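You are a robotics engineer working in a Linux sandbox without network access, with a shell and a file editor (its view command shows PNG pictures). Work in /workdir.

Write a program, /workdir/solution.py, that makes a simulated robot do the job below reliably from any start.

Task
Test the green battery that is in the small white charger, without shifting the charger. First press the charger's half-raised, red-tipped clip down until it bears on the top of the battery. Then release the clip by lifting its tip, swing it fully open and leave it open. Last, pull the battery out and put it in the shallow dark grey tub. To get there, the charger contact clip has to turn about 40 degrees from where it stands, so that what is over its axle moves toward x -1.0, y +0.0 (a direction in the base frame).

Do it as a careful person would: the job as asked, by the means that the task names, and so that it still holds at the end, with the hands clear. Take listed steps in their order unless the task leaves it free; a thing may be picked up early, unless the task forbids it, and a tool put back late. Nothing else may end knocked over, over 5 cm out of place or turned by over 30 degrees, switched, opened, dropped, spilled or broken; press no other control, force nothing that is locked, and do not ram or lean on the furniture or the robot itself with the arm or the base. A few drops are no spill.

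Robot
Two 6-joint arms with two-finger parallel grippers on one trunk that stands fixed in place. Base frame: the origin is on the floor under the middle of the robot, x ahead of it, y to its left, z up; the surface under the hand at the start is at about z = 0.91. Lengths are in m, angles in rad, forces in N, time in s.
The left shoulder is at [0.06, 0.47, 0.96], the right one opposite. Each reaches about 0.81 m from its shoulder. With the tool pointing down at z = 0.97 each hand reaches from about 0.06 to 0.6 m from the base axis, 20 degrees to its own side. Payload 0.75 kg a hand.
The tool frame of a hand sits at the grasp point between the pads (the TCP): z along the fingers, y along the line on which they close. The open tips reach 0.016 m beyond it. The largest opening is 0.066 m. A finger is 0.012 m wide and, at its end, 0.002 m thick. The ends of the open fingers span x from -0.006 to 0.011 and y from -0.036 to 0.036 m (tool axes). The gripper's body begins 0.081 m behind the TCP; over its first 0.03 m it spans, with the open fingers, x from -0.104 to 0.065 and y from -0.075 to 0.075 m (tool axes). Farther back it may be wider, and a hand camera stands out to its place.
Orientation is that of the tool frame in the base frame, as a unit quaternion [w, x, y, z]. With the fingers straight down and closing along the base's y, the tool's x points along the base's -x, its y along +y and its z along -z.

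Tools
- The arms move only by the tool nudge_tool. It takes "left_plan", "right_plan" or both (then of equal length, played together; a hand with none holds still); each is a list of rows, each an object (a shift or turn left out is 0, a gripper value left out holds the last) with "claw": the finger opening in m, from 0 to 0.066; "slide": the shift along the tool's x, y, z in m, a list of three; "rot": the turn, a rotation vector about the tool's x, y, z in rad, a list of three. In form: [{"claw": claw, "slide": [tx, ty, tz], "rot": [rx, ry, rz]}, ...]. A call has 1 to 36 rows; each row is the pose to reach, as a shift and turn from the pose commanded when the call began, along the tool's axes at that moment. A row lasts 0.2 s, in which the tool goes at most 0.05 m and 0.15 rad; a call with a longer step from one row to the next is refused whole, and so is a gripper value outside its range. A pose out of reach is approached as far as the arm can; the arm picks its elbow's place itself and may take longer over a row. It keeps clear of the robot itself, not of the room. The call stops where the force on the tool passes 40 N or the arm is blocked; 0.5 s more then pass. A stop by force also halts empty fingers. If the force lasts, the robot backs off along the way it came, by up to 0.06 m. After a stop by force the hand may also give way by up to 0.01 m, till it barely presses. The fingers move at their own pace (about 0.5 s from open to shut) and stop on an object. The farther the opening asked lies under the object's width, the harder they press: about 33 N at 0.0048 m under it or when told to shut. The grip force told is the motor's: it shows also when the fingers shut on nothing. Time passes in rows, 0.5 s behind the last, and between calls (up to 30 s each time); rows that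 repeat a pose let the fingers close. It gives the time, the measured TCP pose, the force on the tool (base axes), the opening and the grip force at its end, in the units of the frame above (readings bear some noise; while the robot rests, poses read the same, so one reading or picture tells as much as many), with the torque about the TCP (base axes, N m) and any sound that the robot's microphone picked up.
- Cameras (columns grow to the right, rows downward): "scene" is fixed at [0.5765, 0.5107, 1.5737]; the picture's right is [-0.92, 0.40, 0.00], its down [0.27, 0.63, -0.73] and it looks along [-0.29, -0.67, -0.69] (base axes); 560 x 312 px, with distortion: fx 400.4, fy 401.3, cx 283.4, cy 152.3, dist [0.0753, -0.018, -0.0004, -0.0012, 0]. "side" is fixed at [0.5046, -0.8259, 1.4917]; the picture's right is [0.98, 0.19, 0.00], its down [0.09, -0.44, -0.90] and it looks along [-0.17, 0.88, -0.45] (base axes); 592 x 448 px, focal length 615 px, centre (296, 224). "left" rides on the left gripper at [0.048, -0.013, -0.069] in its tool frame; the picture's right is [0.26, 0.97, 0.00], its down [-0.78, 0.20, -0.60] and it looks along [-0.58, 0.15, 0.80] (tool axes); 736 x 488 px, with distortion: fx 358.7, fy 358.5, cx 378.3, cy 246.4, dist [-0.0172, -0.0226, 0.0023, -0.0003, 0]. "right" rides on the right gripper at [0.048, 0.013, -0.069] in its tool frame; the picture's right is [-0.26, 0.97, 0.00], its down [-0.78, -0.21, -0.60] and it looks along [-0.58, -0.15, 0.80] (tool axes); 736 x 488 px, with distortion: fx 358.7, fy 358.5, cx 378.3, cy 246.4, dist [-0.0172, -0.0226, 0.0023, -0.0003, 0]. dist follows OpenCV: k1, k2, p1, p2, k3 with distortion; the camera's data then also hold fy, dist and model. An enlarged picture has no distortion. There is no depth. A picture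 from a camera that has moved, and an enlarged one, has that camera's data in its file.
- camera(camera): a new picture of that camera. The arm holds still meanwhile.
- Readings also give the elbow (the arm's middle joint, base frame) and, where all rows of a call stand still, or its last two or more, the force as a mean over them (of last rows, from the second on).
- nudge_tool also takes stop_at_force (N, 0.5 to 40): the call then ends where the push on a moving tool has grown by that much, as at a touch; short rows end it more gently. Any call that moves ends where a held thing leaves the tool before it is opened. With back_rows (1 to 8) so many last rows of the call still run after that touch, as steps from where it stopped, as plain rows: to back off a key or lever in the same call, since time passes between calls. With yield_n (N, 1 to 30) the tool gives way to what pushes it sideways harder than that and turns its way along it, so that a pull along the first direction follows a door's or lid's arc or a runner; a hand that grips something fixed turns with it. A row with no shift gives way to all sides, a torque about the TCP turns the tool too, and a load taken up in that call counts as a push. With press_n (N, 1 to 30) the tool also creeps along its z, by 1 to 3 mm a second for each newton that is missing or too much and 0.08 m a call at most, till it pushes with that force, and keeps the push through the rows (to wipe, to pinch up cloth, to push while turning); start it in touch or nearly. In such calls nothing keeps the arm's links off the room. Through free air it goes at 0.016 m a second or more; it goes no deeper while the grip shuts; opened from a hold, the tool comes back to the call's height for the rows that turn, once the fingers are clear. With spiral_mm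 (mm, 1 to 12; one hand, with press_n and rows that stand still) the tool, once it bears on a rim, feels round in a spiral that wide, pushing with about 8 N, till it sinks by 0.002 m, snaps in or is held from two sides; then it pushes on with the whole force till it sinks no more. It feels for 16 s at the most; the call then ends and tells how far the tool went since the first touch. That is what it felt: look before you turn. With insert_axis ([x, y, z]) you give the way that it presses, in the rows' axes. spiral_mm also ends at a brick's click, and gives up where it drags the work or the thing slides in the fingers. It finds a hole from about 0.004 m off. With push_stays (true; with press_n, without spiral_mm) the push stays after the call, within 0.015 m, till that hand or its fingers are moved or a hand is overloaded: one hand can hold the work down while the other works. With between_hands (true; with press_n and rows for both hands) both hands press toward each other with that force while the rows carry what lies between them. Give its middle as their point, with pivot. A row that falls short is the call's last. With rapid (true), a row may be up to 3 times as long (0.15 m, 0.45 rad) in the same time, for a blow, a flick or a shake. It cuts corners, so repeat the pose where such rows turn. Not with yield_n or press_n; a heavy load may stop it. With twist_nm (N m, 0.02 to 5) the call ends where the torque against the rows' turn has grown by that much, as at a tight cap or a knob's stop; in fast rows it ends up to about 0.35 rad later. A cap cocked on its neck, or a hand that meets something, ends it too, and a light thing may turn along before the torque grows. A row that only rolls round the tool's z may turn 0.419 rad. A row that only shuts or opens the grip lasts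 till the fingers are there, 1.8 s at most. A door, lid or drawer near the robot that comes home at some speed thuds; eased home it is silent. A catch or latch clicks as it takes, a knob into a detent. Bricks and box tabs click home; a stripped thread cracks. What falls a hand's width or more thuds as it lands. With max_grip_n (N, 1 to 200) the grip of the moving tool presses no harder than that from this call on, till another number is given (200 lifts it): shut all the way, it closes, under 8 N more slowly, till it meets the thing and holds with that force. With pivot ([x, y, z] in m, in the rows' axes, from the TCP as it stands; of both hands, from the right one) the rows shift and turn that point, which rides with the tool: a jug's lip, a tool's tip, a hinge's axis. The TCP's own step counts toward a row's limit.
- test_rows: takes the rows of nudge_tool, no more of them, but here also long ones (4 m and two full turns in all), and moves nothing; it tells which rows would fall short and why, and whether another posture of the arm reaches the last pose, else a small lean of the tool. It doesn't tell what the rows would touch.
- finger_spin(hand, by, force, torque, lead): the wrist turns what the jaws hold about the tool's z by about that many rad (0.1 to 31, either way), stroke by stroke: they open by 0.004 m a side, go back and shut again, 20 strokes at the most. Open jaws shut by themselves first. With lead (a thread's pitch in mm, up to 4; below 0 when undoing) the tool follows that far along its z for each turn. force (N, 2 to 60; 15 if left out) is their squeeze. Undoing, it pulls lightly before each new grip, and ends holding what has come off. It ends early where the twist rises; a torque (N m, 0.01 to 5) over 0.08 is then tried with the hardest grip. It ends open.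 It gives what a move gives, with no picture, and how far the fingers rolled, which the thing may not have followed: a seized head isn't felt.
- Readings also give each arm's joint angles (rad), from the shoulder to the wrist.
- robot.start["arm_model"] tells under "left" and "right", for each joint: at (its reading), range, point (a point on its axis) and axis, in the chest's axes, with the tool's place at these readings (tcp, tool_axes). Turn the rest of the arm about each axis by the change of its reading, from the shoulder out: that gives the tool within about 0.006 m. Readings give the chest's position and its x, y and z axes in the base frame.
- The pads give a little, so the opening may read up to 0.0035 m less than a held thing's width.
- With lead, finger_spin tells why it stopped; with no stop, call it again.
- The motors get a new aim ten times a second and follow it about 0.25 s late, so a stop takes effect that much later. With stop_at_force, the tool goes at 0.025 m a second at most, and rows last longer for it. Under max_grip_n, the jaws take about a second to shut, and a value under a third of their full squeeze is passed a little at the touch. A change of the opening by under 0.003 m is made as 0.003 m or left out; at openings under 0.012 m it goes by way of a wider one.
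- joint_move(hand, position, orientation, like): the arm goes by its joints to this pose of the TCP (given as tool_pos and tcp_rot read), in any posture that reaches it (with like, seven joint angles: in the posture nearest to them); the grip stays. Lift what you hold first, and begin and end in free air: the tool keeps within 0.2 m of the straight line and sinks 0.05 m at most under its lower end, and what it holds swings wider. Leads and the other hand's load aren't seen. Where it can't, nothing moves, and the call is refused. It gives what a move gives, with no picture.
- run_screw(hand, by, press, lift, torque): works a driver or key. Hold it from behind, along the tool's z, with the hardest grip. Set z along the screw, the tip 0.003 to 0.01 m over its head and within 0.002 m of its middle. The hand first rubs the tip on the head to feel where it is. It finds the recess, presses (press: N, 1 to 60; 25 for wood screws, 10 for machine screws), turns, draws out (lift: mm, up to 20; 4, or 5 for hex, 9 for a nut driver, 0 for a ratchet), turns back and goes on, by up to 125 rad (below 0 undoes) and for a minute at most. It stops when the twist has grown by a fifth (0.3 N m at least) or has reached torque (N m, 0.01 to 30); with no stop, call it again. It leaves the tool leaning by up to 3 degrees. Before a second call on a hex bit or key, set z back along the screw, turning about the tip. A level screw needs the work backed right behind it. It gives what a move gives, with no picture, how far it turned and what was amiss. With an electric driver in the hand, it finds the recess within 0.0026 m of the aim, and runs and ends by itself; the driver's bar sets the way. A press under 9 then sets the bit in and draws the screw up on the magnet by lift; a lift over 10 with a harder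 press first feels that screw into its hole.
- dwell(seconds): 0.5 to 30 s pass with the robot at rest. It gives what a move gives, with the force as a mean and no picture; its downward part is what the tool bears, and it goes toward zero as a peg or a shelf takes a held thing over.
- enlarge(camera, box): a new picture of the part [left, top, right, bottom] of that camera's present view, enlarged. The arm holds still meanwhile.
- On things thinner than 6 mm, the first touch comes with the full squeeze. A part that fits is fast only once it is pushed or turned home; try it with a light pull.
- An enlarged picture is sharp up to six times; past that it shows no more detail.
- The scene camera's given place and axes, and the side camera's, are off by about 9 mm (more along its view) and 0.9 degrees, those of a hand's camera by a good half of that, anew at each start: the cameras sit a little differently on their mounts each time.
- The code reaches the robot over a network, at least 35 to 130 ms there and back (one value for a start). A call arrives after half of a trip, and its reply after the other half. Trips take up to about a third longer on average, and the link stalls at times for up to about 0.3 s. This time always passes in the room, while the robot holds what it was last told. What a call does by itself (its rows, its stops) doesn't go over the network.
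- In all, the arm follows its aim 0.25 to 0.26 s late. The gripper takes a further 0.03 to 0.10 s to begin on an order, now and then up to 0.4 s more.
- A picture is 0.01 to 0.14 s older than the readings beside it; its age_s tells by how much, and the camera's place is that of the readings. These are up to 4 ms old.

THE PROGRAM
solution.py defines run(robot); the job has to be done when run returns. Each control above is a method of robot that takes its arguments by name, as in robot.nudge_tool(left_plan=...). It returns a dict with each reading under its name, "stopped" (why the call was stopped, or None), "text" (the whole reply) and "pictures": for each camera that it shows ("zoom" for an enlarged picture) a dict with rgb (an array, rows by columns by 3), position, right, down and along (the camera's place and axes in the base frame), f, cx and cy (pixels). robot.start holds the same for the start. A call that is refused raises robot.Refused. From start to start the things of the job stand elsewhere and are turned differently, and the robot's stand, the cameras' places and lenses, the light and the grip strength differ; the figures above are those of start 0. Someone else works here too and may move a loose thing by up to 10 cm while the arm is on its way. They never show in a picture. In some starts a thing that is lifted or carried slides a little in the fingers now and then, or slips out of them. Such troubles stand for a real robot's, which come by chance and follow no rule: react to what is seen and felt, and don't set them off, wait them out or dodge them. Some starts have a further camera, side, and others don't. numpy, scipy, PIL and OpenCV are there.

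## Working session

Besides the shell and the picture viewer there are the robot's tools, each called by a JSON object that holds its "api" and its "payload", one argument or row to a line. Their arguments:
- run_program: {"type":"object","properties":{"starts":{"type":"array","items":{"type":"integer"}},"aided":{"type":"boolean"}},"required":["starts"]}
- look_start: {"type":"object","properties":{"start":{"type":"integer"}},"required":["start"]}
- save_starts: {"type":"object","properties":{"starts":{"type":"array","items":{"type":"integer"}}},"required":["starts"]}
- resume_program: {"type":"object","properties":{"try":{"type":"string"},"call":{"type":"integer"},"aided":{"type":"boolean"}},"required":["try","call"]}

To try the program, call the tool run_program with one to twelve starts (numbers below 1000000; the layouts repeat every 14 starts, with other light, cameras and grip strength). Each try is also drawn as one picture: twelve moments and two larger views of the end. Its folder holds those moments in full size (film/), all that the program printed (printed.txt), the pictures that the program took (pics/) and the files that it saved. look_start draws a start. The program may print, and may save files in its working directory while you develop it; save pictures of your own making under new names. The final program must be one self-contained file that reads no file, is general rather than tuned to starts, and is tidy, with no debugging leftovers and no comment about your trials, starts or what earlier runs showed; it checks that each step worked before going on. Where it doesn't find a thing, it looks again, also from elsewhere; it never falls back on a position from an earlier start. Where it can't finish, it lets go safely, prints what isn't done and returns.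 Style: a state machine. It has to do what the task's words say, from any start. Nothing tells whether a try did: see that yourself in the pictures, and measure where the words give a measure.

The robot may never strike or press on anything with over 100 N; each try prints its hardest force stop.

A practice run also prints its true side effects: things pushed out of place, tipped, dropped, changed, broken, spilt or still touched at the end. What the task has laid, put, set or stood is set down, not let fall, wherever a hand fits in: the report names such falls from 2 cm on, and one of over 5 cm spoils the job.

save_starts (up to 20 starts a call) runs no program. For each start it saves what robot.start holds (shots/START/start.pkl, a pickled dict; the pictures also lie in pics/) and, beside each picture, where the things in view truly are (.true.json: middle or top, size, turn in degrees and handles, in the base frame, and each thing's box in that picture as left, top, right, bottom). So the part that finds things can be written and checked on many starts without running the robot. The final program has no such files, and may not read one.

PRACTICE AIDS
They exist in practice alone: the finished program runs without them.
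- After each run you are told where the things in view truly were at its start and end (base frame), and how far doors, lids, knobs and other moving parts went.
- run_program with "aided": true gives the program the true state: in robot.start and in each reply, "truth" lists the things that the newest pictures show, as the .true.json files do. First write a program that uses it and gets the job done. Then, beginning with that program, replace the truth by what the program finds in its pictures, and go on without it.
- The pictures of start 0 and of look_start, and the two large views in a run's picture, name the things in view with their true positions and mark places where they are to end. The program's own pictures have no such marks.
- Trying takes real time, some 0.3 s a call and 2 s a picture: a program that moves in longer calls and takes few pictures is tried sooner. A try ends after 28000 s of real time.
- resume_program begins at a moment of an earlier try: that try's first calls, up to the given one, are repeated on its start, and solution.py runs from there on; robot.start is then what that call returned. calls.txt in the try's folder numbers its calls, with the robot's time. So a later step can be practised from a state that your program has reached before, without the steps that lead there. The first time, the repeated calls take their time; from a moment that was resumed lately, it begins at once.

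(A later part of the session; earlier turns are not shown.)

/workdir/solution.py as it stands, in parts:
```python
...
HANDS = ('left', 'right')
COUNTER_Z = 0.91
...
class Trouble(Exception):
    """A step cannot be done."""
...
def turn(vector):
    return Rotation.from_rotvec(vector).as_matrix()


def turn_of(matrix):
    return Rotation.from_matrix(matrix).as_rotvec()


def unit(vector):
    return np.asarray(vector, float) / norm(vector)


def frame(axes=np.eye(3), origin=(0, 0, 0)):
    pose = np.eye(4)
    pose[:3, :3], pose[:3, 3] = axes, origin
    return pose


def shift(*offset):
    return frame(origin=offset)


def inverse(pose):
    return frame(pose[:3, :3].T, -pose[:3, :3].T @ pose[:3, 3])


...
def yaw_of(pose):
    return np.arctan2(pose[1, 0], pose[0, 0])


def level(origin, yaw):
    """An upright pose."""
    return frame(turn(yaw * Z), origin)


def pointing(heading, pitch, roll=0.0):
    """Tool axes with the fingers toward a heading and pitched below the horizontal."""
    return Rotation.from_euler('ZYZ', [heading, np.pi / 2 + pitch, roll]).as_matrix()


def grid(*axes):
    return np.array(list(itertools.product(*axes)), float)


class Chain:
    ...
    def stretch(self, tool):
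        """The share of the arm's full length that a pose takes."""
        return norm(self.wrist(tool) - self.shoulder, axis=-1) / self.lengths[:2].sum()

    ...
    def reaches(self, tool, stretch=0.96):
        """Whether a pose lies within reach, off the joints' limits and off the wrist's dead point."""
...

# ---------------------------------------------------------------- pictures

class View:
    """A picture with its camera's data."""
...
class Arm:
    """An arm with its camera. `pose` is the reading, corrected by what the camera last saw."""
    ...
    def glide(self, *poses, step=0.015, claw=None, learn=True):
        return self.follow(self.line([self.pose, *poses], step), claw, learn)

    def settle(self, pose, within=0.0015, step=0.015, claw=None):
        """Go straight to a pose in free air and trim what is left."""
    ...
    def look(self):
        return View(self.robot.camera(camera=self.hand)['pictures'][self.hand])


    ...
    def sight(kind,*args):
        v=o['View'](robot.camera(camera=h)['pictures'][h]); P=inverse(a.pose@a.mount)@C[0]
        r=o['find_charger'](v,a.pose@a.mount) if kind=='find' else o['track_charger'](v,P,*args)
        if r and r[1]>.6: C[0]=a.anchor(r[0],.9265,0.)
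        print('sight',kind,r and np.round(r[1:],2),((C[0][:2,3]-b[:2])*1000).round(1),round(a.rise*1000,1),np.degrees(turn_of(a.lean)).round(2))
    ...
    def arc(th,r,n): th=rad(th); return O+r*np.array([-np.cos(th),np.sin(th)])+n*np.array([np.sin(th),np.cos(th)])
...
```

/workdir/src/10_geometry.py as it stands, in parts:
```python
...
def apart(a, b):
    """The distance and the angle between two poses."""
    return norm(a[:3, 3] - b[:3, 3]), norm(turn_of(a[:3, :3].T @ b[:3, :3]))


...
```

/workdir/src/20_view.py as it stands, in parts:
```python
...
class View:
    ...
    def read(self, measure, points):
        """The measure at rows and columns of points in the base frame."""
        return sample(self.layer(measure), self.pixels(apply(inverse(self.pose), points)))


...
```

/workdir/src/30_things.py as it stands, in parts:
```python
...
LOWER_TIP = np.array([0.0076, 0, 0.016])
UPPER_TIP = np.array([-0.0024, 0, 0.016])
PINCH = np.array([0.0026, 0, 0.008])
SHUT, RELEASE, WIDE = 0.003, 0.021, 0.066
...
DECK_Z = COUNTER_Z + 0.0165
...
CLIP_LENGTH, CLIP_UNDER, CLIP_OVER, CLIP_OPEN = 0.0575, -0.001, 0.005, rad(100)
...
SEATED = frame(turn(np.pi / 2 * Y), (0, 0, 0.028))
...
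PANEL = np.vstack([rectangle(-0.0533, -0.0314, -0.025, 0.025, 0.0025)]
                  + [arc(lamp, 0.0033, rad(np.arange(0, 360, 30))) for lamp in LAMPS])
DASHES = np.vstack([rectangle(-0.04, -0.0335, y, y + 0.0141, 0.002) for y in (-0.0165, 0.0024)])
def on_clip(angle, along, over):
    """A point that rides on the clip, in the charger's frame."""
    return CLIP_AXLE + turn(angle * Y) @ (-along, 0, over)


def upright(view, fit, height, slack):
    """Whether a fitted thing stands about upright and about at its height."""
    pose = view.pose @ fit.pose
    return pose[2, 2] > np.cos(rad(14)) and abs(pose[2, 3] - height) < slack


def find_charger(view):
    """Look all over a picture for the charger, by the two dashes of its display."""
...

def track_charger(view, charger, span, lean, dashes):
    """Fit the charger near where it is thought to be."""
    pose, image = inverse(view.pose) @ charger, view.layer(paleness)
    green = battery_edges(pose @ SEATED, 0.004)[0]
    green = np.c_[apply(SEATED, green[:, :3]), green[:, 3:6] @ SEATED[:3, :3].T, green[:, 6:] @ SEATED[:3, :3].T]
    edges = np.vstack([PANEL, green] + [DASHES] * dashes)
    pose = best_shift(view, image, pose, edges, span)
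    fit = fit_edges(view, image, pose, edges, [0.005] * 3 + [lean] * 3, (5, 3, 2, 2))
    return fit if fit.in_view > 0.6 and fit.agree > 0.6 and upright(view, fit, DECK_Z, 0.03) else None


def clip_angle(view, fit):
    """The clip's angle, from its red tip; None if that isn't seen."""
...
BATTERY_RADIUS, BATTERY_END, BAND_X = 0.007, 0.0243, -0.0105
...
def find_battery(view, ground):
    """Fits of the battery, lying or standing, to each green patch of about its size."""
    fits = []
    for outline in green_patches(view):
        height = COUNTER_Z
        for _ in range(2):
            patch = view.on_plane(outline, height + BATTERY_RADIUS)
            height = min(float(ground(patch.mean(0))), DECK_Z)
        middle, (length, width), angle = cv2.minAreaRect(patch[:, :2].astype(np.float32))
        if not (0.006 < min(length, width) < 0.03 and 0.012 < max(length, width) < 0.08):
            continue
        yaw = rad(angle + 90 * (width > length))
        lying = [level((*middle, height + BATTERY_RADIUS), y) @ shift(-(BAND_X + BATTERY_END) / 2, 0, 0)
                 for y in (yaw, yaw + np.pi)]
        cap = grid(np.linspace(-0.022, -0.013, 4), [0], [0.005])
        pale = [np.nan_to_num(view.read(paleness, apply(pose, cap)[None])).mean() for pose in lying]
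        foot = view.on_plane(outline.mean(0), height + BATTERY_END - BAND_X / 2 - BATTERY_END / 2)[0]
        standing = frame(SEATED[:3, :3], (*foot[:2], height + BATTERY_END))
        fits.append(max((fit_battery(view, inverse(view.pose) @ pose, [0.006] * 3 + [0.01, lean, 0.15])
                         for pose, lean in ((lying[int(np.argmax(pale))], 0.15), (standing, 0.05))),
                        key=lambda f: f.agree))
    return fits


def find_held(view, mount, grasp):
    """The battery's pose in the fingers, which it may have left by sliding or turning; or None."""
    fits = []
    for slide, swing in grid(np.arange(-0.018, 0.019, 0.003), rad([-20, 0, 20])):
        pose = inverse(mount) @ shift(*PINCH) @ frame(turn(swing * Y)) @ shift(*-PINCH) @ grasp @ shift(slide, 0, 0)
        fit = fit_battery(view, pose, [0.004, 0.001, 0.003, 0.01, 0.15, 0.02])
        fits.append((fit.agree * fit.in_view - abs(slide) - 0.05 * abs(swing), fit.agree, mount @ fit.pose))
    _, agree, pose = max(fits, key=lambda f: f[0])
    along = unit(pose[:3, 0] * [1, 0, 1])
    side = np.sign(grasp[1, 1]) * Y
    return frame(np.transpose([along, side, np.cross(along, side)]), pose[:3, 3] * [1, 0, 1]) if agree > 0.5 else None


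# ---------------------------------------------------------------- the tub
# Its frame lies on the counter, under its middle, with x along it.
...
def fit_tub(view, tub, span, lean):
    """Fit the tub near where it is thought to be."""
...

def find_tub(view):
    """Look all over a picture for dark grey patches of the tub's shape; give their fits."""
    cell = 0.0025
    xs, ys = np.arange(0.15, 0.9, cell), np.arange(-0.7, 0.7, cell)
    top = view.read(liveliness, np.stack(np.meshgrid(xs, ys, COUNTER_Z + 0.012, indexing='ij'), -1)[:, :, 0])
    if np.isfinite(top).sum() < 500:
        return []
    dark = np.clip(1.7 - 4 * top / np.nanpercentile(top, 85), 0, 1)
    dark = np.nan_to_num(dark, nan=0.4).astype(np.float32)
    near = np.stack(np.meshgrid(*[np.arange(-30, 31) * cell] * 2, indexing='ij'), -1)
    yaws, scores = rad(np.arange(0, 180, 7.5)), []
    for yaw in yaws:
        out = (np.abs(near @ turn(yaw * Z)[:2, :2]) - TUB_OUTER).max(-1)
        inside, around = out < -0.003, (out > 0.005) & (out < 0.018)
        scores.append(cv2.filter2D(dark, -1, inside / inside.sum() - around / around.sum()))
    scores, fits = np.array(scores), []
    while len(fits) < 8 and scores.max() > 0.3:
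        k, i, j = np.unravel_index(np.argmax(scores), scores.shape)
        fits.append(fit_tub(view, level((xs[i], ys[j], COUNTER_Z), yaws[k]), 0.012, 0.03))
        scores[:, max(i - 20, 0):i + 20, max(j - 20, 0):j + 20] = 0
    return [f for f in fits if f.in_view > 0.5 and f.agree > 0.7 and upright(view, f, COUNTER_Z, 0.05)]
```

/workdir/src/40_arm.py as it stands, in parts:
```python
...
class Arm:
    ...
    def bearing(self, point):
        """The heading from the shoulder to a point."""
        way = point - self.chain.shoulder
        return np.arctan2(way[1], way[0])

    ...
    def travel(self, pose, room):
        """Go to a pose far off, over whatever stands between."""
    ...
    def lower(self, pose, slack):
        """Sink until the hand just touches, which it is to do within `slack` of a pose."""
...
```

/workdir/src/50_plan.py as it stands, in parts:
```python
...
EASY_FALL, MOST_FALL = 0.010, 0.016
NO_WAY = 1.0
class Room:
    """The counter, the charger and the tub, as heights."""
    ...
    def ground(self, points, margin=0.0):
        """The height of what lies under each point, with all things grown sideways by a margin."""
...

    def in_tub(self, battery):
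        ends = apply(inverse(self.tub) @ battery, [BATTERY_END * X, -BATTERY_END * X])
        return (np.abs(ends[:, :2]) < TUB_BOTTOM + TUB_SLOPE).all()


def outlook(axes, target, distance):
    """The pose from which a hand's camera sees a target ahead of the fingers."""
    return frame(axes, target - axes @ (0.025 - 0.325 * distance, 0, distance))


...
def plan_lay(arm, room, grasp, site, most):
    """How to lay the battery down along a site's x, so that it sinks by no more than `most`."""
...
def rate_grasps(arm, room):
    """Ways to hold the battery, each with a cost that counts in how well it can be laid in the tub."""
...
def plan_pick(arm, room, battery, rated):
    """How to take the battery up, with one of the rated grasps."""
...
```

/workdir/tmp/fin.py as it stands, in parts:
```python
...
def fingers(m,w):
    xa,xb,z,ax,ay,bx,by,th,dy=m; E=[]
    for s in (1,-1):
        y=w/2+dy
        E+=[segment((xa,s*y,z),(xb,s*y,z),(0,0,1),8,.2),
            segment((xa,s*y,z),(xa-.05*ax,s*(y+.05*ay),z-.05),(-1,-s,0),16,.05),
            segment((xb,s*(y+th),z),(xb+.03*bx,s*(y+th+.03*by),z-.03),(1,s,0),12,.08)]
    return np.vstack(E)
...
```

```bash
cd /workdir; cat > src/60_job.py <<'EOF'


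# ---------------------------------------------------------------- the job

PITCH = rad(35)
MOST_VISITS = 6


def flat(pose, height):
    return level((*pose[:2, 3], height), yaw_of(pose))


def placed(view, fit, height):
    """A fitted thing's pose, slid along the line of sight to its known height."""
    eye, pose = view.pose[:3, 3], view.pose @ fit.pose
    return level(eye + (pose[:3, 3] - eye) * (height - eye[2]) / (pose[2, 3] - eye[2]), yaw_of(pose))


def pressing(angle):
    """Where the fingers' lower edge is while they bear on the clip's tip from above."""
    return on_clip(angle, CLIP_LENGTH, CLIP_OVER) + turn(min(angle, PITCH - rad(16)) * Y) @ (0.009 * X)


def lifting(angle):
    """Where the fingers' upper edge is while they bear on the clip's tip from below."""
    return on_clip(angle, CLIP_LENGTH, CLIP_UNDER) + turn(max(angle, PITCH + rad(19)) * Y) @ (0.012 * X)


class Job:
    """Each state is a method that returns the next state's name."""

    def __init__(self, robot):
        self.robot, self.room = robot, Room()
        self.arms = [Arm(robot, hand) for hand in HANDS]
        self.arm, self.heading = self.arms[0], 0.0
        self.cameras = [name for name in robot.start['pictures'] if name not in HANDS]
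        self.first_views = [View(robot.start['pictures'][name]) for name in self.cameras]
        self.clip = self.battery = None
        self.visits = collections.Counter()
        self.undone = {'press': 'pressing the clip down', 'open': 'opening the clip',
                       'pull': 'pulling the battery out', 'check': 'putting the battery in the tub'}

    # Moving about

    def park(self, arm):
        side = np.sign(arm.chain.shoulder[1])
        if side * arm.pose[1, 3] < 0.32 or arm.pose[2, 3] < 1.13:
            arm.travel(frame(pointing(-0.3 * side, np.pi / 2), (0.28, 0.35 * side, 1.16)), self.room)

    def other(self, arm):
        return self.arms[1 - self.arms.index(arm)]

    def use(self, arm):
        self.park(self.other(arm))
        self.arm = arm

    def at(self, point, tip):
        """The tool pose that brings a point of the fingers to a point in the charger's frame."""
        axes = pointing(self.heading, PITCH)
        return self.room.charger @ frame(axes, point - axes @ tip)

    def stance(self, back=0.09, height=0.06, pitch=PITCH, aside=0.0):
        """A pose in front of the charger from which the camera sees it."""
        return self.room.charger @ frame(turn((self.heading + aside) * Z)) @ frame(pointing(0, pitch), (-back, 0, height))

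    def home_in(self, plan, sight):
        """Near a planned pose, looking and planning anew at each halt. Give the last plan, or None."""
        seen = False
        for _ in range(6):
            move = plan()
            if move is None:
                return None
            way, swing = apart(self.arm.pose, move.hover)
            if seen and way < 0.012 and swing < rad(17):
                self.arm.settle(move.hover, 0.002)
                return move
            if seen and way < 0.11 and swing < rad(25):
                self.arm.settle(move.hover, 0.003)
                seen = sight()
            else:
                self.arm.travel(move.outlook, self.room)
                seen = sight()
                if not seen:
                    return None
        return None

    # Looking

    def fixed_views(self):
        return [View(self.robot.camera(camera=name)['pictures'][name]) for name in self.cameras]

    def overlook(self, place):
        """A picture of a place from well above it, if a hand gets there."""
        arms = sorted(self.arms, key=lambda arm: norm(place - arm.chain.shoulder))
        for arm in arms if self.arm.grasp is None else [self.arm]:
            for pitch in rad([70, 55, 40]):
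                pose = outlook(pointing(arm.bearing(place), pitch), place, 0.19 / np.sin(pitch))
                if arm.reaches(pose):
                    self.use(arm)
                    arm.travel(pose, self.room)
                    return [arm.look()]
        return []

    def tour(self, near):
        """Pictures from ever more places, beginning where the thing was last."""
        places = list(grid((0.43, 0.62), (0.1, -0.1, 0.3, -0.3), [COUNTER_Z]))
        if near is not None:
            yield self.overlook(np.r_[near[:2, 3], COUNTER_Z])
            places.sort(key=lambda place: norm(place - near[:3, 3]))
        yield self.fixed_views()
        for place in places:
            yield self.overlook(place)

    def seek(self, spot, near=None):
        for views in self.tour(near):
            pose = spot(views)
            if pose is not None:
                return pose
        return None

    @staticmethod
    def spot_charger(views):
        found = [(view, fit) for view in views for fit in [find_charger(view)] if fit]
        return placed(*max(found, key=lambda pair: pair[1].agree), DECK_Z) if found else None

    @staticmethod
    def spot_tub(views):
        found = [(view, fit) for view in views for fit in find_tub(view) if fit.agree > 0.8]
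        return placed(*max(found, key=lambda pair: pair[1].agree), COUNTER_Z) if found else None

    def spot_battery(self, views):
        found = [(view, fit) for view in views for fit in find_battery(view, self.room.ground)]
        if not found:
            return None
        view, fit = max(found, key=lambda pair: pair[1].agree)
        return self.room.rested(view.pose @ fit.pose)

    def sight_charger(self, span=0.006, lean=0.01):
        """Measure the charger and its clip with the hand's camera. Give the fit, or None."""
        view = self.arm.look()
        fit = track_charger(view, self.room.charger, span, lean) or track_charger(view, self.room.charger, 0.025, 0.03)
        if fit:
            self.room.charger = flat(self.arm.locate(fit, DECK_Z), DECK_Z)
            self.clip = clip_angle(view, fit)
        return fit and self.clip is not None and fit

    def sight_tub(self, view=None):
        view = view or self.arm.look()
        fit = track_tub(view, self.room.tub) or max(find_tub(view), key=lambda f: f.agree, default=None)
        if fit:
            self.room.tub = flat(self.arm.locate(fit, COUNTER_Z), COUNTER_Z)
        return bool(fit)

    def sight_battery(self, view=None):
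        view = view or self.arm.look()
        fits = [f for f in find_battery(view, self.room.ground) if apart(view.pose @ f.pose, self.battery)[0] < 0.12]
        if fits:
            fit = max(fits, key=lambda f: f.agree)
            self.battery = self.room.rested(view.pose @ fit.pose)
            self.arm.locate(fit, self.battery[2, 3], upright=False)
        return bool(fits)

    # The states

    def survey(self):
        """Find the charger and the tub."""
        views = self.first_views + [arm.view(self.robot.start['pictures'][arm.hand]) for arm in self.arms]
        for name, spot in (('charger', self.spot_charger), ('tub', self.spot_tub)):
            pose = spot(views if self.visits['survey'] == 1 else [])
            if pose is None:
                pose = self.seek(spot, getattr(self.room, name))
            if pose is None:
                raise Trouble(f'the {name} is not to be seen')
            setattr(self.room, name, pose)
        return 'approach'

    def approach(self):
        """Bring a hand before the charger and measure it from there."""
        arms = sorted(self.arms, key=lambda arm: norm(self.room.charger[:3, 3] - arm.chain.shoulder))
        for self.heading, arm in itertools.product(rad([0, -10, 10, -20, 20]), arms):
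            if arm.reaches(self.at(lifting(CLIP_OPEN), UPPER_TIP), self.stance(0, 0.04), self.stance(0.14, 0.08)):
                break
        else:
            raise Trouble('the charger is out of reach')
        self.use(arm)
        arm.travel(self.stance(0.11, 0.13, rad(60)), self.room)
        if arm.width < WIDE - 0.005:
            arm.grip(WIDE)
        view, before = arm.look(), self.room.charger
        fit = find_charger(view) or track_charger(view, before, 0.025, 0.05)
        if not fit:
            return 'survey'
        self.room.charger = flat(arm.locate(fit, DECK_Z), DECK_Z)
        if apart(before, self.room.charger)[0] > 0.05:
            return 'approach'
        sightings = []
        for back, height, span, lean in ((0.145, 0.08, 0.012, 0.03), (0.09, 0.06, 0.006, 0.01)):
            arm.settle(self.stance(back, height), 0.004)
            fit = self.sight_charger(span, lean)
            if not fit:
                return 'approach'
            sightings.append([arm.pose[:3, 3], self.room.charger[:3, 3]])
        # Where the charger seems to move sideways as the hand nears it, the hand's heading is misread.
        way, drift = np.subtract(*sightings[::-1])
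        if norm(drift) > 0.012:
            return 'approach'
        arm.lean = turn(np.cross(way, drift)[2] / norm(way[:2]) ** 2 * Z) @ arm.lean
        self.room.charger = flat(arm.locate(fit, DECK_Z), DECK_Z)
        return next(iter(self.undone))

    def press(self):
        """Push the clip's tip down with the shut fingers."""
        arm, end = self.arm, rad(3 - 2 * self.visits['press'])
        path = [self.at(pressing(a), LOWER_TIP) for a in np.linspace(self.clip + rad(10), end, 13)]
        above = shift(0, 0, 0.02) @ path[0]
        arm.glide(above @ shift(0, 0, -0.01), claw=SHUT)
        arm.settle(path[0], 0.002, 0.008)
        arm.glide(*path[1:], step=0.005, learn=False)
        arm.glide(path[-1] @ shift(0, 0, -0.02), self.stance(), claw=None)
        arm.grip(WIDE)
        if not self.sight_charger():
            return 'approach'
        if self.clip > rad(4):
            return 'press'
        del self.undone['press']
        return 'open'

    def open(self):
        """Lift the clip's tip and follow it round to its stop."""
        arm, end = self.arm, CLIP_OPEN + rad(2 * self.visits['open'] - 4)
        if self.clip < CLIP_OPEN - rad(4):
            path = [self.at(lifting(a), UPPER_TIP) for a in np.linspace(self.clip - rad(8), end, 25)]
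            back = shift(*-0.025 * self.room.charger[:3, 0])
            arm.settle(back @ path[0], 0.002, claw=SHUT)
            arm.glide(path[0], step=0.005)
            arm.glide(*path[1:], step=0.005, learn=False)
            arm.glide(back @ path[-1], self.stance(0.06, 0.09))
        aside = rad(30) * np.sign(arm.bearing(self.room.charger[:3, 3]) - yaw_of(self.room.charger)) - self.heading
        arm.glide(self.stance(0.1, 0.085, aside=aside), claw=WIDE)
        seen, angle = self.sight_charger(0.012, 0.02), self.clip
        arm.settle(self.stance(), 0.004)
        if not (seen and self.sight_charger(0.012)):
            return 'approach'
        self.clip = angle
        if self.clip < CLIP_OPEN - rad(4):
            return 'open'
        del self.undone['open']
        return 'pull'

    def pull(self):
        """Take the battery by its top and draw it straight up."""
        arm, tool = self.arm, self.at(0.04 * Z, PINCH - 0.001 * Z)
        arm.settle(self.at(turn(self.heading * Z) @ (-0.03, 0, 0.043), PINCH), claw=0.03)
        arm.settle(tool, step=0.005)
        arm.grip(0.0)
        if not 0.7 < arm.width / (2 * BATTERY_RADIUS) < 1.15:
            arm.grip(0.03)
            arm.glide(self.stance(), claw=None)
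            return 'approach'
        self.battery = self.room.charger @ SEATED
        arm.grasp = held_as(inverse(arm.pose) @ self.battery)
        arm.glide(shift(0, 0, 0.03) @ tool, step=0.004, learn=False)
        self.undone.pop('pull')
        arm.glide(self.stance(0.06, 0.075), step=0.01)
        return 'carry'

    def carry(self):
        """Lay the battery in the tub."""
        room, most = self.room, MOST_FALL if self.visits['relay'] else EASY_FALL
        tub = self.spot_tub(self.fixed_views())
        if tub is not None and apart(tub, room.tub)[0] > 0.03:
            room.tub = tub

        def plan():
            return plan_lay(self.arm, room, self.arm.grasp, room.tub, most)

        move = self.home_in(plan, self.sight_tub)
        if move:
            self.lay(move, 0.006)
            return 'check'
        tub = self.seek(self.spot_tub, room.tub) if plan() else None
        if tub is None:
            return 'relay'
        room.tub = tub
        return 'carry'

    def lay(self, move, slack):
        self.arm.lower(move.tool, slack)
        self.arm.grip(RELEASE)
        self.battery = move.battery
        self.arm.glide(move.hover, step=0.006, learn=False)
        self.arm.glide(move.outlook, claw=WIDE)

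    def relay(self):
        """Lay the battery on a bare part of the counter from which the other hand gets it to the tub."""
        arm, other, room = self.arm, self.other(self.arm), self.room
        views, rated = self.first_views + self.fixed_views(), rate_grasps(other, room)
        spots = [spot for spot in grid(np.arange(0.38, 0.6, 0.03), np.arange(-0.21, 0.22, 0.03), [COUNTER_Z])
                 if room.is_free(spot, 0.06) and any(is_bare(view, spot, room.charger) for view in views)]
        spots.sort(key=lambda spot: max(norm(spot - a.chain.shoulder) for a in self.arms))
        options = []
        for spot, yaw in itertools.product(spots[:10], rad([0, 30, -30, 60, -60, 90])):
            site = level(spot, yaw)
            lay = plan_lay(arm, room, arm.grasp, site, EASY_FALL)
            pick = lay and plan_pick(other, room, room.rested(lay.battery), rated)
            if lay:
                options.append((lay.cost + (pick.cost if pick else 2 * NO_WAY), site))
        if not options:
            raise Trouble('there is no bare place to put the battery down')
        site = min(options, key=lambda option: option[0])[1]
        move = self.home_in(lambda: plan_lay(arm, room, arm.grasp, site, MOST_FALL), lambda: bool(arm.look()))
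        if not move:
            return 'relay'
        self.lay(move, 0.012)
        return 'pick' if self.sight_battery() else 'recover'

    def pick(self):
        """Take the loose battery up, with the hand that gets it to the tub best."""
        room = self.room
        rated = {arm: rate_grasps(arm, room) for arm in self.arms}
        moves = {arm: plan_pick(arm, room, self.battery, rated[arm]) for arm in self.arms}
        arm = min(self.arms, key=lambda a: moves[a].cost if moves[a] else np.inf)
        if not moves[arm]:
            raise Trouble('the battery lies where no hand can take it')
        self.use(arm)
        move = self.home_in(lambda: plan_pick(arm, room, self.battery, rated[arm]), self.sight_battery)
        if not move:
            return 'recover'
        arm.grip(move.opening)
        arm.lower(move.tool, 0.006 * (move.lift > 0))
        arm.grip(0.0)
        if 0.7 < arm.width / (2 * BATTERY_RADIUS) < 1.15:
            arm.grasp = held_as(inverse(arm.pose) @ self.battery)
            arm.glide(move.hover, step=0.006, learn=False)
            return 'carry'
        arm.grip(move.opening)
        arm.glide(move.hover, step=0.006, learn=False)
        arm.glide(move.outlook, claw=WIDE)
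        return 'recover'

    def recover(self):
        """Find out where the battery has gone."""
        arm = self.arm
        if arm.width < WIDE - 0.005:
            arm.glide(shift(0, 0, 0.02) @ arm.pose @ shift(0, 0, -0.04), learn=False)
            arm.grip(WIDE)
        self.battery = self.seek(self.spot_battery, arm.pose)
        if self.battery is None:
            raise Trouble('the battery is not to be seen')
        if abs(self.battery[2, 0]) > 0.7 and apart(self.battery, self.room.charger @ SEATED)[0] < 0.03:
            self.undone = {'pull': 'pulling the battery out', **self.undone}
            return 'approach'
        return 'check' if apart(self.battery, self.room.tub)[0] < 0.07 else 'pick'

    def check(self):
        """See that the battery lies in the tub."""
        for view in itertools.chain([self.arm.look()], self.overlook_later(self.room.tub)):
            if self.sight_tub(view):
                view.pose = self.arm.pose @ self.arm.mount
                if self.sight_battery(view):
                    if not self.room.in_tub(self.battery):
                        return 'pick'
                    del self.undone['check']
                    return 'done'
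        return 'recover'

    def overlook_later(self, pose):
        yield from self.overlook(pose[:3, 3])

    def withdraw(self):
        """Put down what is held and take both hands away."""
        arm = self.arm
        if arm.grasp is not None:
            sites = (level(spot, yaw) for spot in grid((0.42, 0.5), np.arange(-0.2, 0.21, 0.05), [COUNTER_Z])
                     if self.room.is_free(spot, 0.06) for yaw in (0, np.pi / 2))
            move = next(filter(None, (plan_lay(arm, self.room, arm.grasp, site, MOST_FALL) for site in sites)), None)
            if move:
                arm.travel(move.hover, self.room)
                self.lay(move, 0.012)
        for arm in self.arms:
            self.park(arm)


def run(robot):
    job, state = Job(robot), 'survey'
    while state != 'done':
        job.visits[state] += 1
        try:
            if job.visits[state] > MOST_VISITS:
                raise Trouble(f'the step "{state}" keeps failing')
            state = getattr(job, state)()
        except Dropped:
            print('The battery has slipped out of the fingers.')
            state = 'recover'
        except (Trouble, robot.Refused) as trouble:
            print(f'Stopped: {trouble}. Not done: {", ".join(job.undone.values())}.')
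            break
    try:
        job.withdraw()
    except (Trouble, Dropped, robot.Refused) as trouble:
        print(f'The hands could not be taken away: {trouble!r}.')
EOF
python3 - <<'EOF'
p='src/30_things.py'; s=open(p).read()
s=s.replace("def track_charger(view, charger, span, lean, dashes):","def track_charger(view, charger, span, lean):")
s=s.replace("np.vstack([PANEL, green] + [DASHES] * dashes)","np.vstack([PANEL, green])")
s=s.replace('''                        key=lambda f: f.agree))
    return fits
''','''                        key=lambda f: f.agree))
    return [fit for fit in fits if fit.in_view > 0.5 and fit.agree > 0.6]


def held_as(pose):
    """A battery's pose in the tool, centred between the pads and with its z away from the hand."""
    along = unit(pose[:3, 0] * [1, 0, 1])
    side = Y * np.sign(along[0])
    return frame(np.transpose([along, side, np.cross(along, side)]), pose[:3, 3] * [1, 0, 1])
''')
a=s.index("    along = unit(pose[:3, 0] * [1, 0, 1])\n    side = np.sign(grasp"); b=s.index("# ---------------------------------------------------------------- the tub")
s=s[:a]+"    return held_as(pose) if agree > 0.5 else grasp\n\n\n"+s[b:]
s=s.replace("by sliding or turning; or None.","by sliding or turning.")
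s=s.replace('''def find_tub(view):''','''def track_tub(view, tub):
    fit = fit_tub(view, tub, 0.014, 0.03)
    return fit if fit.in_view > 0.3 and fit.agree > 0.7 and upright(view, fit, COUNTER_Z, 0.03) else None


def find_tub(view):''')
s+='''

def is_bare(view, spot, charger):
    """Whether the counter around a spot has the colour that it has around the charger."""
    ring = np.array([arc(np.zeros(3), 1, rad(np.arange(0, 360, 15)))[:, :3]])
    around = (*charger[:2, 3], COUNTER_Z) + 0.1 * ring
    disc = spot + ring * np.linspace(0.01, 0.07, 5)[:, None, None]
    hues = [view.read(lambda r, g, b: (r - b) / (r + g + b + 20), points) for points in (around, disc)]
    if np.isnan(hues[0]).all():
        return False
    return (np.abs(hues[1] - np.nanmedian(hues[0])) < 0.1).mean() > 0.97
'''
open(p,'w').write(s)
p='src/50_plan.py'; s=open(p).read()
s=s.replace('''    def in_tub(self, battery):''','''    def is_free(self, spot, radius):
        return self.ground(spot, radius) == COUNTER_Z

    def rested(self, battery):
        """A battery's pose, made to lie or stand on what is under it."""
        x, y, _ = battery[:3, 3]
        height = min(self.ground(battery[:3, 3]), DECK_Z)
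        if abs(battery[2, 0]) > 0.7:
            return frame(SEATED[:3, :3], (x, y, height + BATTERY_END))
        return level((x, y, height + BATTERY_RADIUS), yaw_of(battery))

    def in_tub(self, battery):''')
open(p,'w').write(s)
EOF
cat > dev/debug.py <<'EOF'


np.set_printoptions(precision=4,suppress=True,linewidth=200)
VERB=open('/dev/null','w')
import atexit,sys,time
LOG=open('log.txt','w',buffering=1)
def log(*a): print(*a,file=LOG)
TRUTH={}
def truth_of(r):
    for t in r.get('truth') or []:
        TRUTH[t['name']+('*' if 'top' in t and t['name']=='battery tub' else '')]=t
def truth_line():
    T=TRUTH; o=[]
    if 'charger contact clip' in T: o.append(('clip',T['charger contact clip']['now']))
    for n in ('rechargeable battery','battery charger','battery tub*'):
        if n in T: t=T[n]; o.append((n[-4:],t.get('centre',t.get('top')),t.get('tilt'),t.get('yaw')))
    return ' '.join(str(x) for x in o).replace("'",'').replace(', ',',')
_follow=Arm.follow
def follow(s,path,claw=None,learn=True):
    ok=_follow(s,path,claw,learn); g=s.chain.tool(path[-1])
    log('   ',s.hand[0],'t',s.last['time'],len(path),'to',g[:3,3].round(3),'err',((s.reading[:3,3]-g[:3,3])*1000).round(1),'F',s.last[s.hand+'_contact_force'],'w',s.width,'' if ok else ('STOP',s.last['stopped'],[k for k in s.last if 'reach' in k]),*[(k,s.last[k]) for k in s.last if not k.startswith(('left','right','chest')) and k not in('time','text','stopped','truth','pictures')])
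    if not ok: print('STOP',s.last['time'],s.last['stopped'],[k for k in s.last if 'reach' in k])
    return ok
Arm.follow=follow
_take=Arm.take
def take(s,r): s.last=r; _take(s,r)
Arm.take=take
_grip=Arm.grip
def grip(s,w): _grip(s,w); log('    grip',w,s.width,s.last[s.hand+'_finger_force'])
Arm.grip=grip
def fs(f): return f and (round(f.in_view,2),round(f.agree,2))
import pickle
class Spy:
    def __init__(s,r): s._r=r; s.n=0; truth_of(r.start)
    def __getattr__(s,k):
        v=getattr(s._r,k)
        if k in('camera','enlarge','nudge_tool','joint_move'):
            def f(**a):
                s.n+=1; r=v(**a)
                if k in('camera','enlarge'):
                    TRUTH.clear(); truth_of(r); log('  pic',s.n,a.get('camera'),truth_line())
                return r
            return f
        return v
def wrapf(name,fmt):
    f=globals()[name]
    def g(*a,**k):
        t=time.time(); r=f(*a,**k); log('   ',name,fmt(r,*a),f'{time.time()-t:.1f}s'); return r
    globals()[name]=g
wrapf('find_charger',lambda r,*a:fs(r)); wrapf('track_charger',lambda r,*a:fs(r)); wrapf('track_tub',lambda r,*a:fs(r))
wrapf('find_tub',lambda r,v:[(fs(f),(v.pose@f.pose)[:3,3].round(3)) for f in r]); wrapf('find_battery',lambda r,v,g:[(fs(f),(v.pose@f.pose)[:3,3].round(3),round(float((v.pose@f.pose)[2,0]),2)) for f in r])
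wrapf('clip_angle',lambda r,*a:r and round(np.degrees(r),1))
wrapf('find_held',lambda r,*a:((r[:3,3]*1e3).round(1),round(np.degrees(np.arctan2(r[2,0],r[0,0])),1),'same' if r is a[2] else ''))
_view=Arm.view
def view(s,p):
    v=_view(s,p); pickle.dump(dict(pose=v.pose,mount=s.mount,width=s.width,grasp=s.grasp,charger=JOB and JOB.room.charger,tub=JOB and JOB.room.tub,truth=dict(TRUTH)),open(f'v{s.robot.n:03d}_{s.hand}.pkl','wb')); return v
Arm.view=view
_locate=Arm.locate
def locate(s,*a,**k):
    P=_locate(s,*a,**k); log('    located',P[:3,3].round(4),'yaw',round(np.degrees(yaw_of(P)),1),'rise',round(s.rise*1e3,1),'lean',np.degrees(turn_of(s.lean)).round(1)); return P
Arm.locate=locate
_home=Job.home_in
def home_in(s,plan,sight):
    def p():
        m=plan(); log('    plan',m and (m.tool[:3,3].round(3),'z',m.tool[:3,2].round(2),'x',m.tool[:3,0].round(2),'lift',round(m.lift*1e3,1),'cost',round(m.cost*1e3,1),'open',m.opening,'str',round(float(s.arm.chain.stretch(m.tool)),2))); return m
    return _home(s,p,sight)
Job.home_in=home_in
JOB=None; PATH=[]
def wraps(name):
    f=getattr(Job,name)
    def g(s):
        global JOB; JOB=s
        log('==',name,s.arm.hand,s.arm.last['time']); PATH.append(name); return f(s)
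    setattr(Job,name,g)
for n in 'survey approach press open pull carry relay pick recover check withdraw'.split(): wraps(n)
_run=run
def run(robot):
    try: _run(Spy(robot))
    finally: print(' '.join(PATH))
EOF
cat > tmp/mk.sh <<'EOF'
cd /workdir; cat src/*.py dev/debug.py "$@" > solution.py; python3 -m pyflakes src/*.py >/dev/null 2>&1; python3 -c "import solution"
EOF
sh tmp/mk.sh; python3 -m pyflakes --version
```

```text
python3.13: No module named pyflakes
```

{"api": "run_program", "payload": {
  "starts": [1,0],
  "aided": true
}}

```text
start 1: the program ran to its end; ended at 82 s after 47 calls; force stops 0; side effects: none; picture: runs/013_start1/film.png
truly, at the start (base frame, m): charger contact clip middle [0.583, 0.16, 1.008], turned to 45.0 degrees (shut -4.0, open 100.0); rechargeable battery middle [0.588, 0.16, 0.955], turned 90.0 degrees; battery tub top [0.4, 0.014, 0.914], turned 71.0 degrees; battery tub middle [0.4, 0.014, 0.92], turned 71.0 degrees; teal hand towel middle [0.529, -0.369, 0.913], its own corners [[0.684, -0.517, 0.913], [0.686, -0.235, 0.914], [0.383, -0.227, 0.913], [0.38, -0.509, 0.915]], 100% lying open; battery charger middle [0.575, 0.16, 0.949], turned -90.0 degrees; white hand towel middle [0.529, -0.699, 0.913], its own corners [[0.684, -0.847, 0.913], [0.686, -0.565, 0.913], [0.383, -0.557, 0.913], [0.38, -0.839, 0.915]], 100% lying open; empty can middle [0.47, 0.55, 0.967], turned 56.0 degrees
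truly, at the end (base frame, m): charger contact clip middle [0.615, 0.16, 1.018], turned to 100.0 degrees (shut -4.0, open 100.0); rechargeable battery middle [0.403, 0.016, 0.921], turned 163.0 degrees; battery tub top [0.401, 0.012, 0.914], turned 71.0 degrees; empty can middle [0.47, 0.55, 0.967], turned 56.0 degrees; teal hand towel middle [0.529, -0.369, 0.913], its own corners [[0.684, -0.517, 0.913], [0.686, -0.235, 0.914], [0.383, -0.227, 0.913], [0.38, -0.509, 0.915]], 100% lying open; empty can middle [0.47, 0.64, 0.967], turned -101.0 degrees; white hand towel middle [0.529, -0.699, 0.913], its own corners [[0.684, -0.847, 0.913], [0.686, -0.565, 0.913], [0.383, -0.557, 0.913], [0.38, -0.839, 0.915]], 100% lying open; battery charger middle [0.575, 0.16, 0.949], turned -90.0 degrees; battery tub middle [0.401, 0.012, 0.92], turned 71.0 degrees
truly, parts that move: charger contact clip turns from -4 (shut) to 100 (open) degrees: 45 at the start, 0.2 to 100 on the way, 100 at the end; dehumidifier power button slides from 0 (shut) to 3 (open) mm: -0 at the start, -0 to -0 on the way, -0 at the end; battery charger socket switch turns from -9 (shut) to 9 (open) degrees: 9 at the start, 9 to 9 on the way, 9 at the end
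survey approach press open pull carry check withdraw

start 0: the program ran to its end; ended at 205 s after 123 calls; force stops 0; side effects: none; picture: runs/013_start0/film.png
truly, at the start (base frame, m): charger contact clip middle [0.533, 0.16, 1.008], turned to 45.0 degrees (shut -4.0, open 100.0); rechargeable battery middle [0.538, 0.16, 0.955], turned 90.0 degrees; battery tub top [0.506, -0.104, 0.914], turned -14.0 degrees; teal hand towel middle [0.479, -0.369, 0.913], its own corners [[0.634, -0.517, 0.913], [0.636, -0.235, 0.914], [0.333, -0.227, 0.913], [0.33, -0.509, 0.915]], 100% lying open; battery charger middle [0.525, 0.16, 0.949], turned -90.0 degrees; white hand towel middle [0.479, -0.699, 0.913], its own corners [[0.634, -0.847, 0.913], [0.636, -0.565, 0.913], [0.333, -0.557, 0.913], [0.33, -0.839, 0.915]], 100% lying open; empty can middle [0.42, 0.55, 0.967], turned 56.0 degrees
truly, at the end (base frame, m): charger contact clip middle [0.564, 0.158, 1.018], turned to 98.9 degrees (shut -4.0, open 100.0); rechargeable battery middle [0.414, -0.196, 0.917], turned 98.0 degrees; battery tub top [0.506, -0.104, 0.914], turned -14.0 degrees; empty can middle [0.42, 0.55, 0.967], turned 56.0 degrees; teal hand towel middle [0.479, -0.369, 0.913], its own corners [[0.634, -0.517, 0.913], [0.636, -0.235, 0.914], [0.333, -0.227, 0.913], [0.33, -0.509, 0.915]], 100% lying open; empty can middle [0.42, 0.64, 0.967], turned -101.0 degrees; battery charger middle [0.525, 0.158, 0.949], turned -90.0 degrees; battery tub middle [0.506, -0.104, 0.92], turned -14.0 degrees; empty can middle [0.42, 0.73, 0.967], turned -143.0 degrees
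truly, parts that move: charger contact clip turns from -4 (shut) to 100 (open) degrees: 45 at the start, -0 to 98.9 on the way, 98.9 at the end; dehumidifier power button slides from 0 (shut) to 3 (open) mm: -0 at the start, -0 to -0 on the way, -0 at the end; battery charger socket switch turns from -9 (shut) to 9 (open) degrees: 9 at the start, 9 to 9 on the way, 9 at the end; hand vacuum power button slides from 0 (shut) to 2 (open) mm: -0 at the start, -0 to -0 on the way, -0 at the end
Stopped: the step "carry" keeps failing. Not done: putting the battery in the tub.
survey approach press open pull carry relay pick recover pick carry carry carry carry carry withdraw
```

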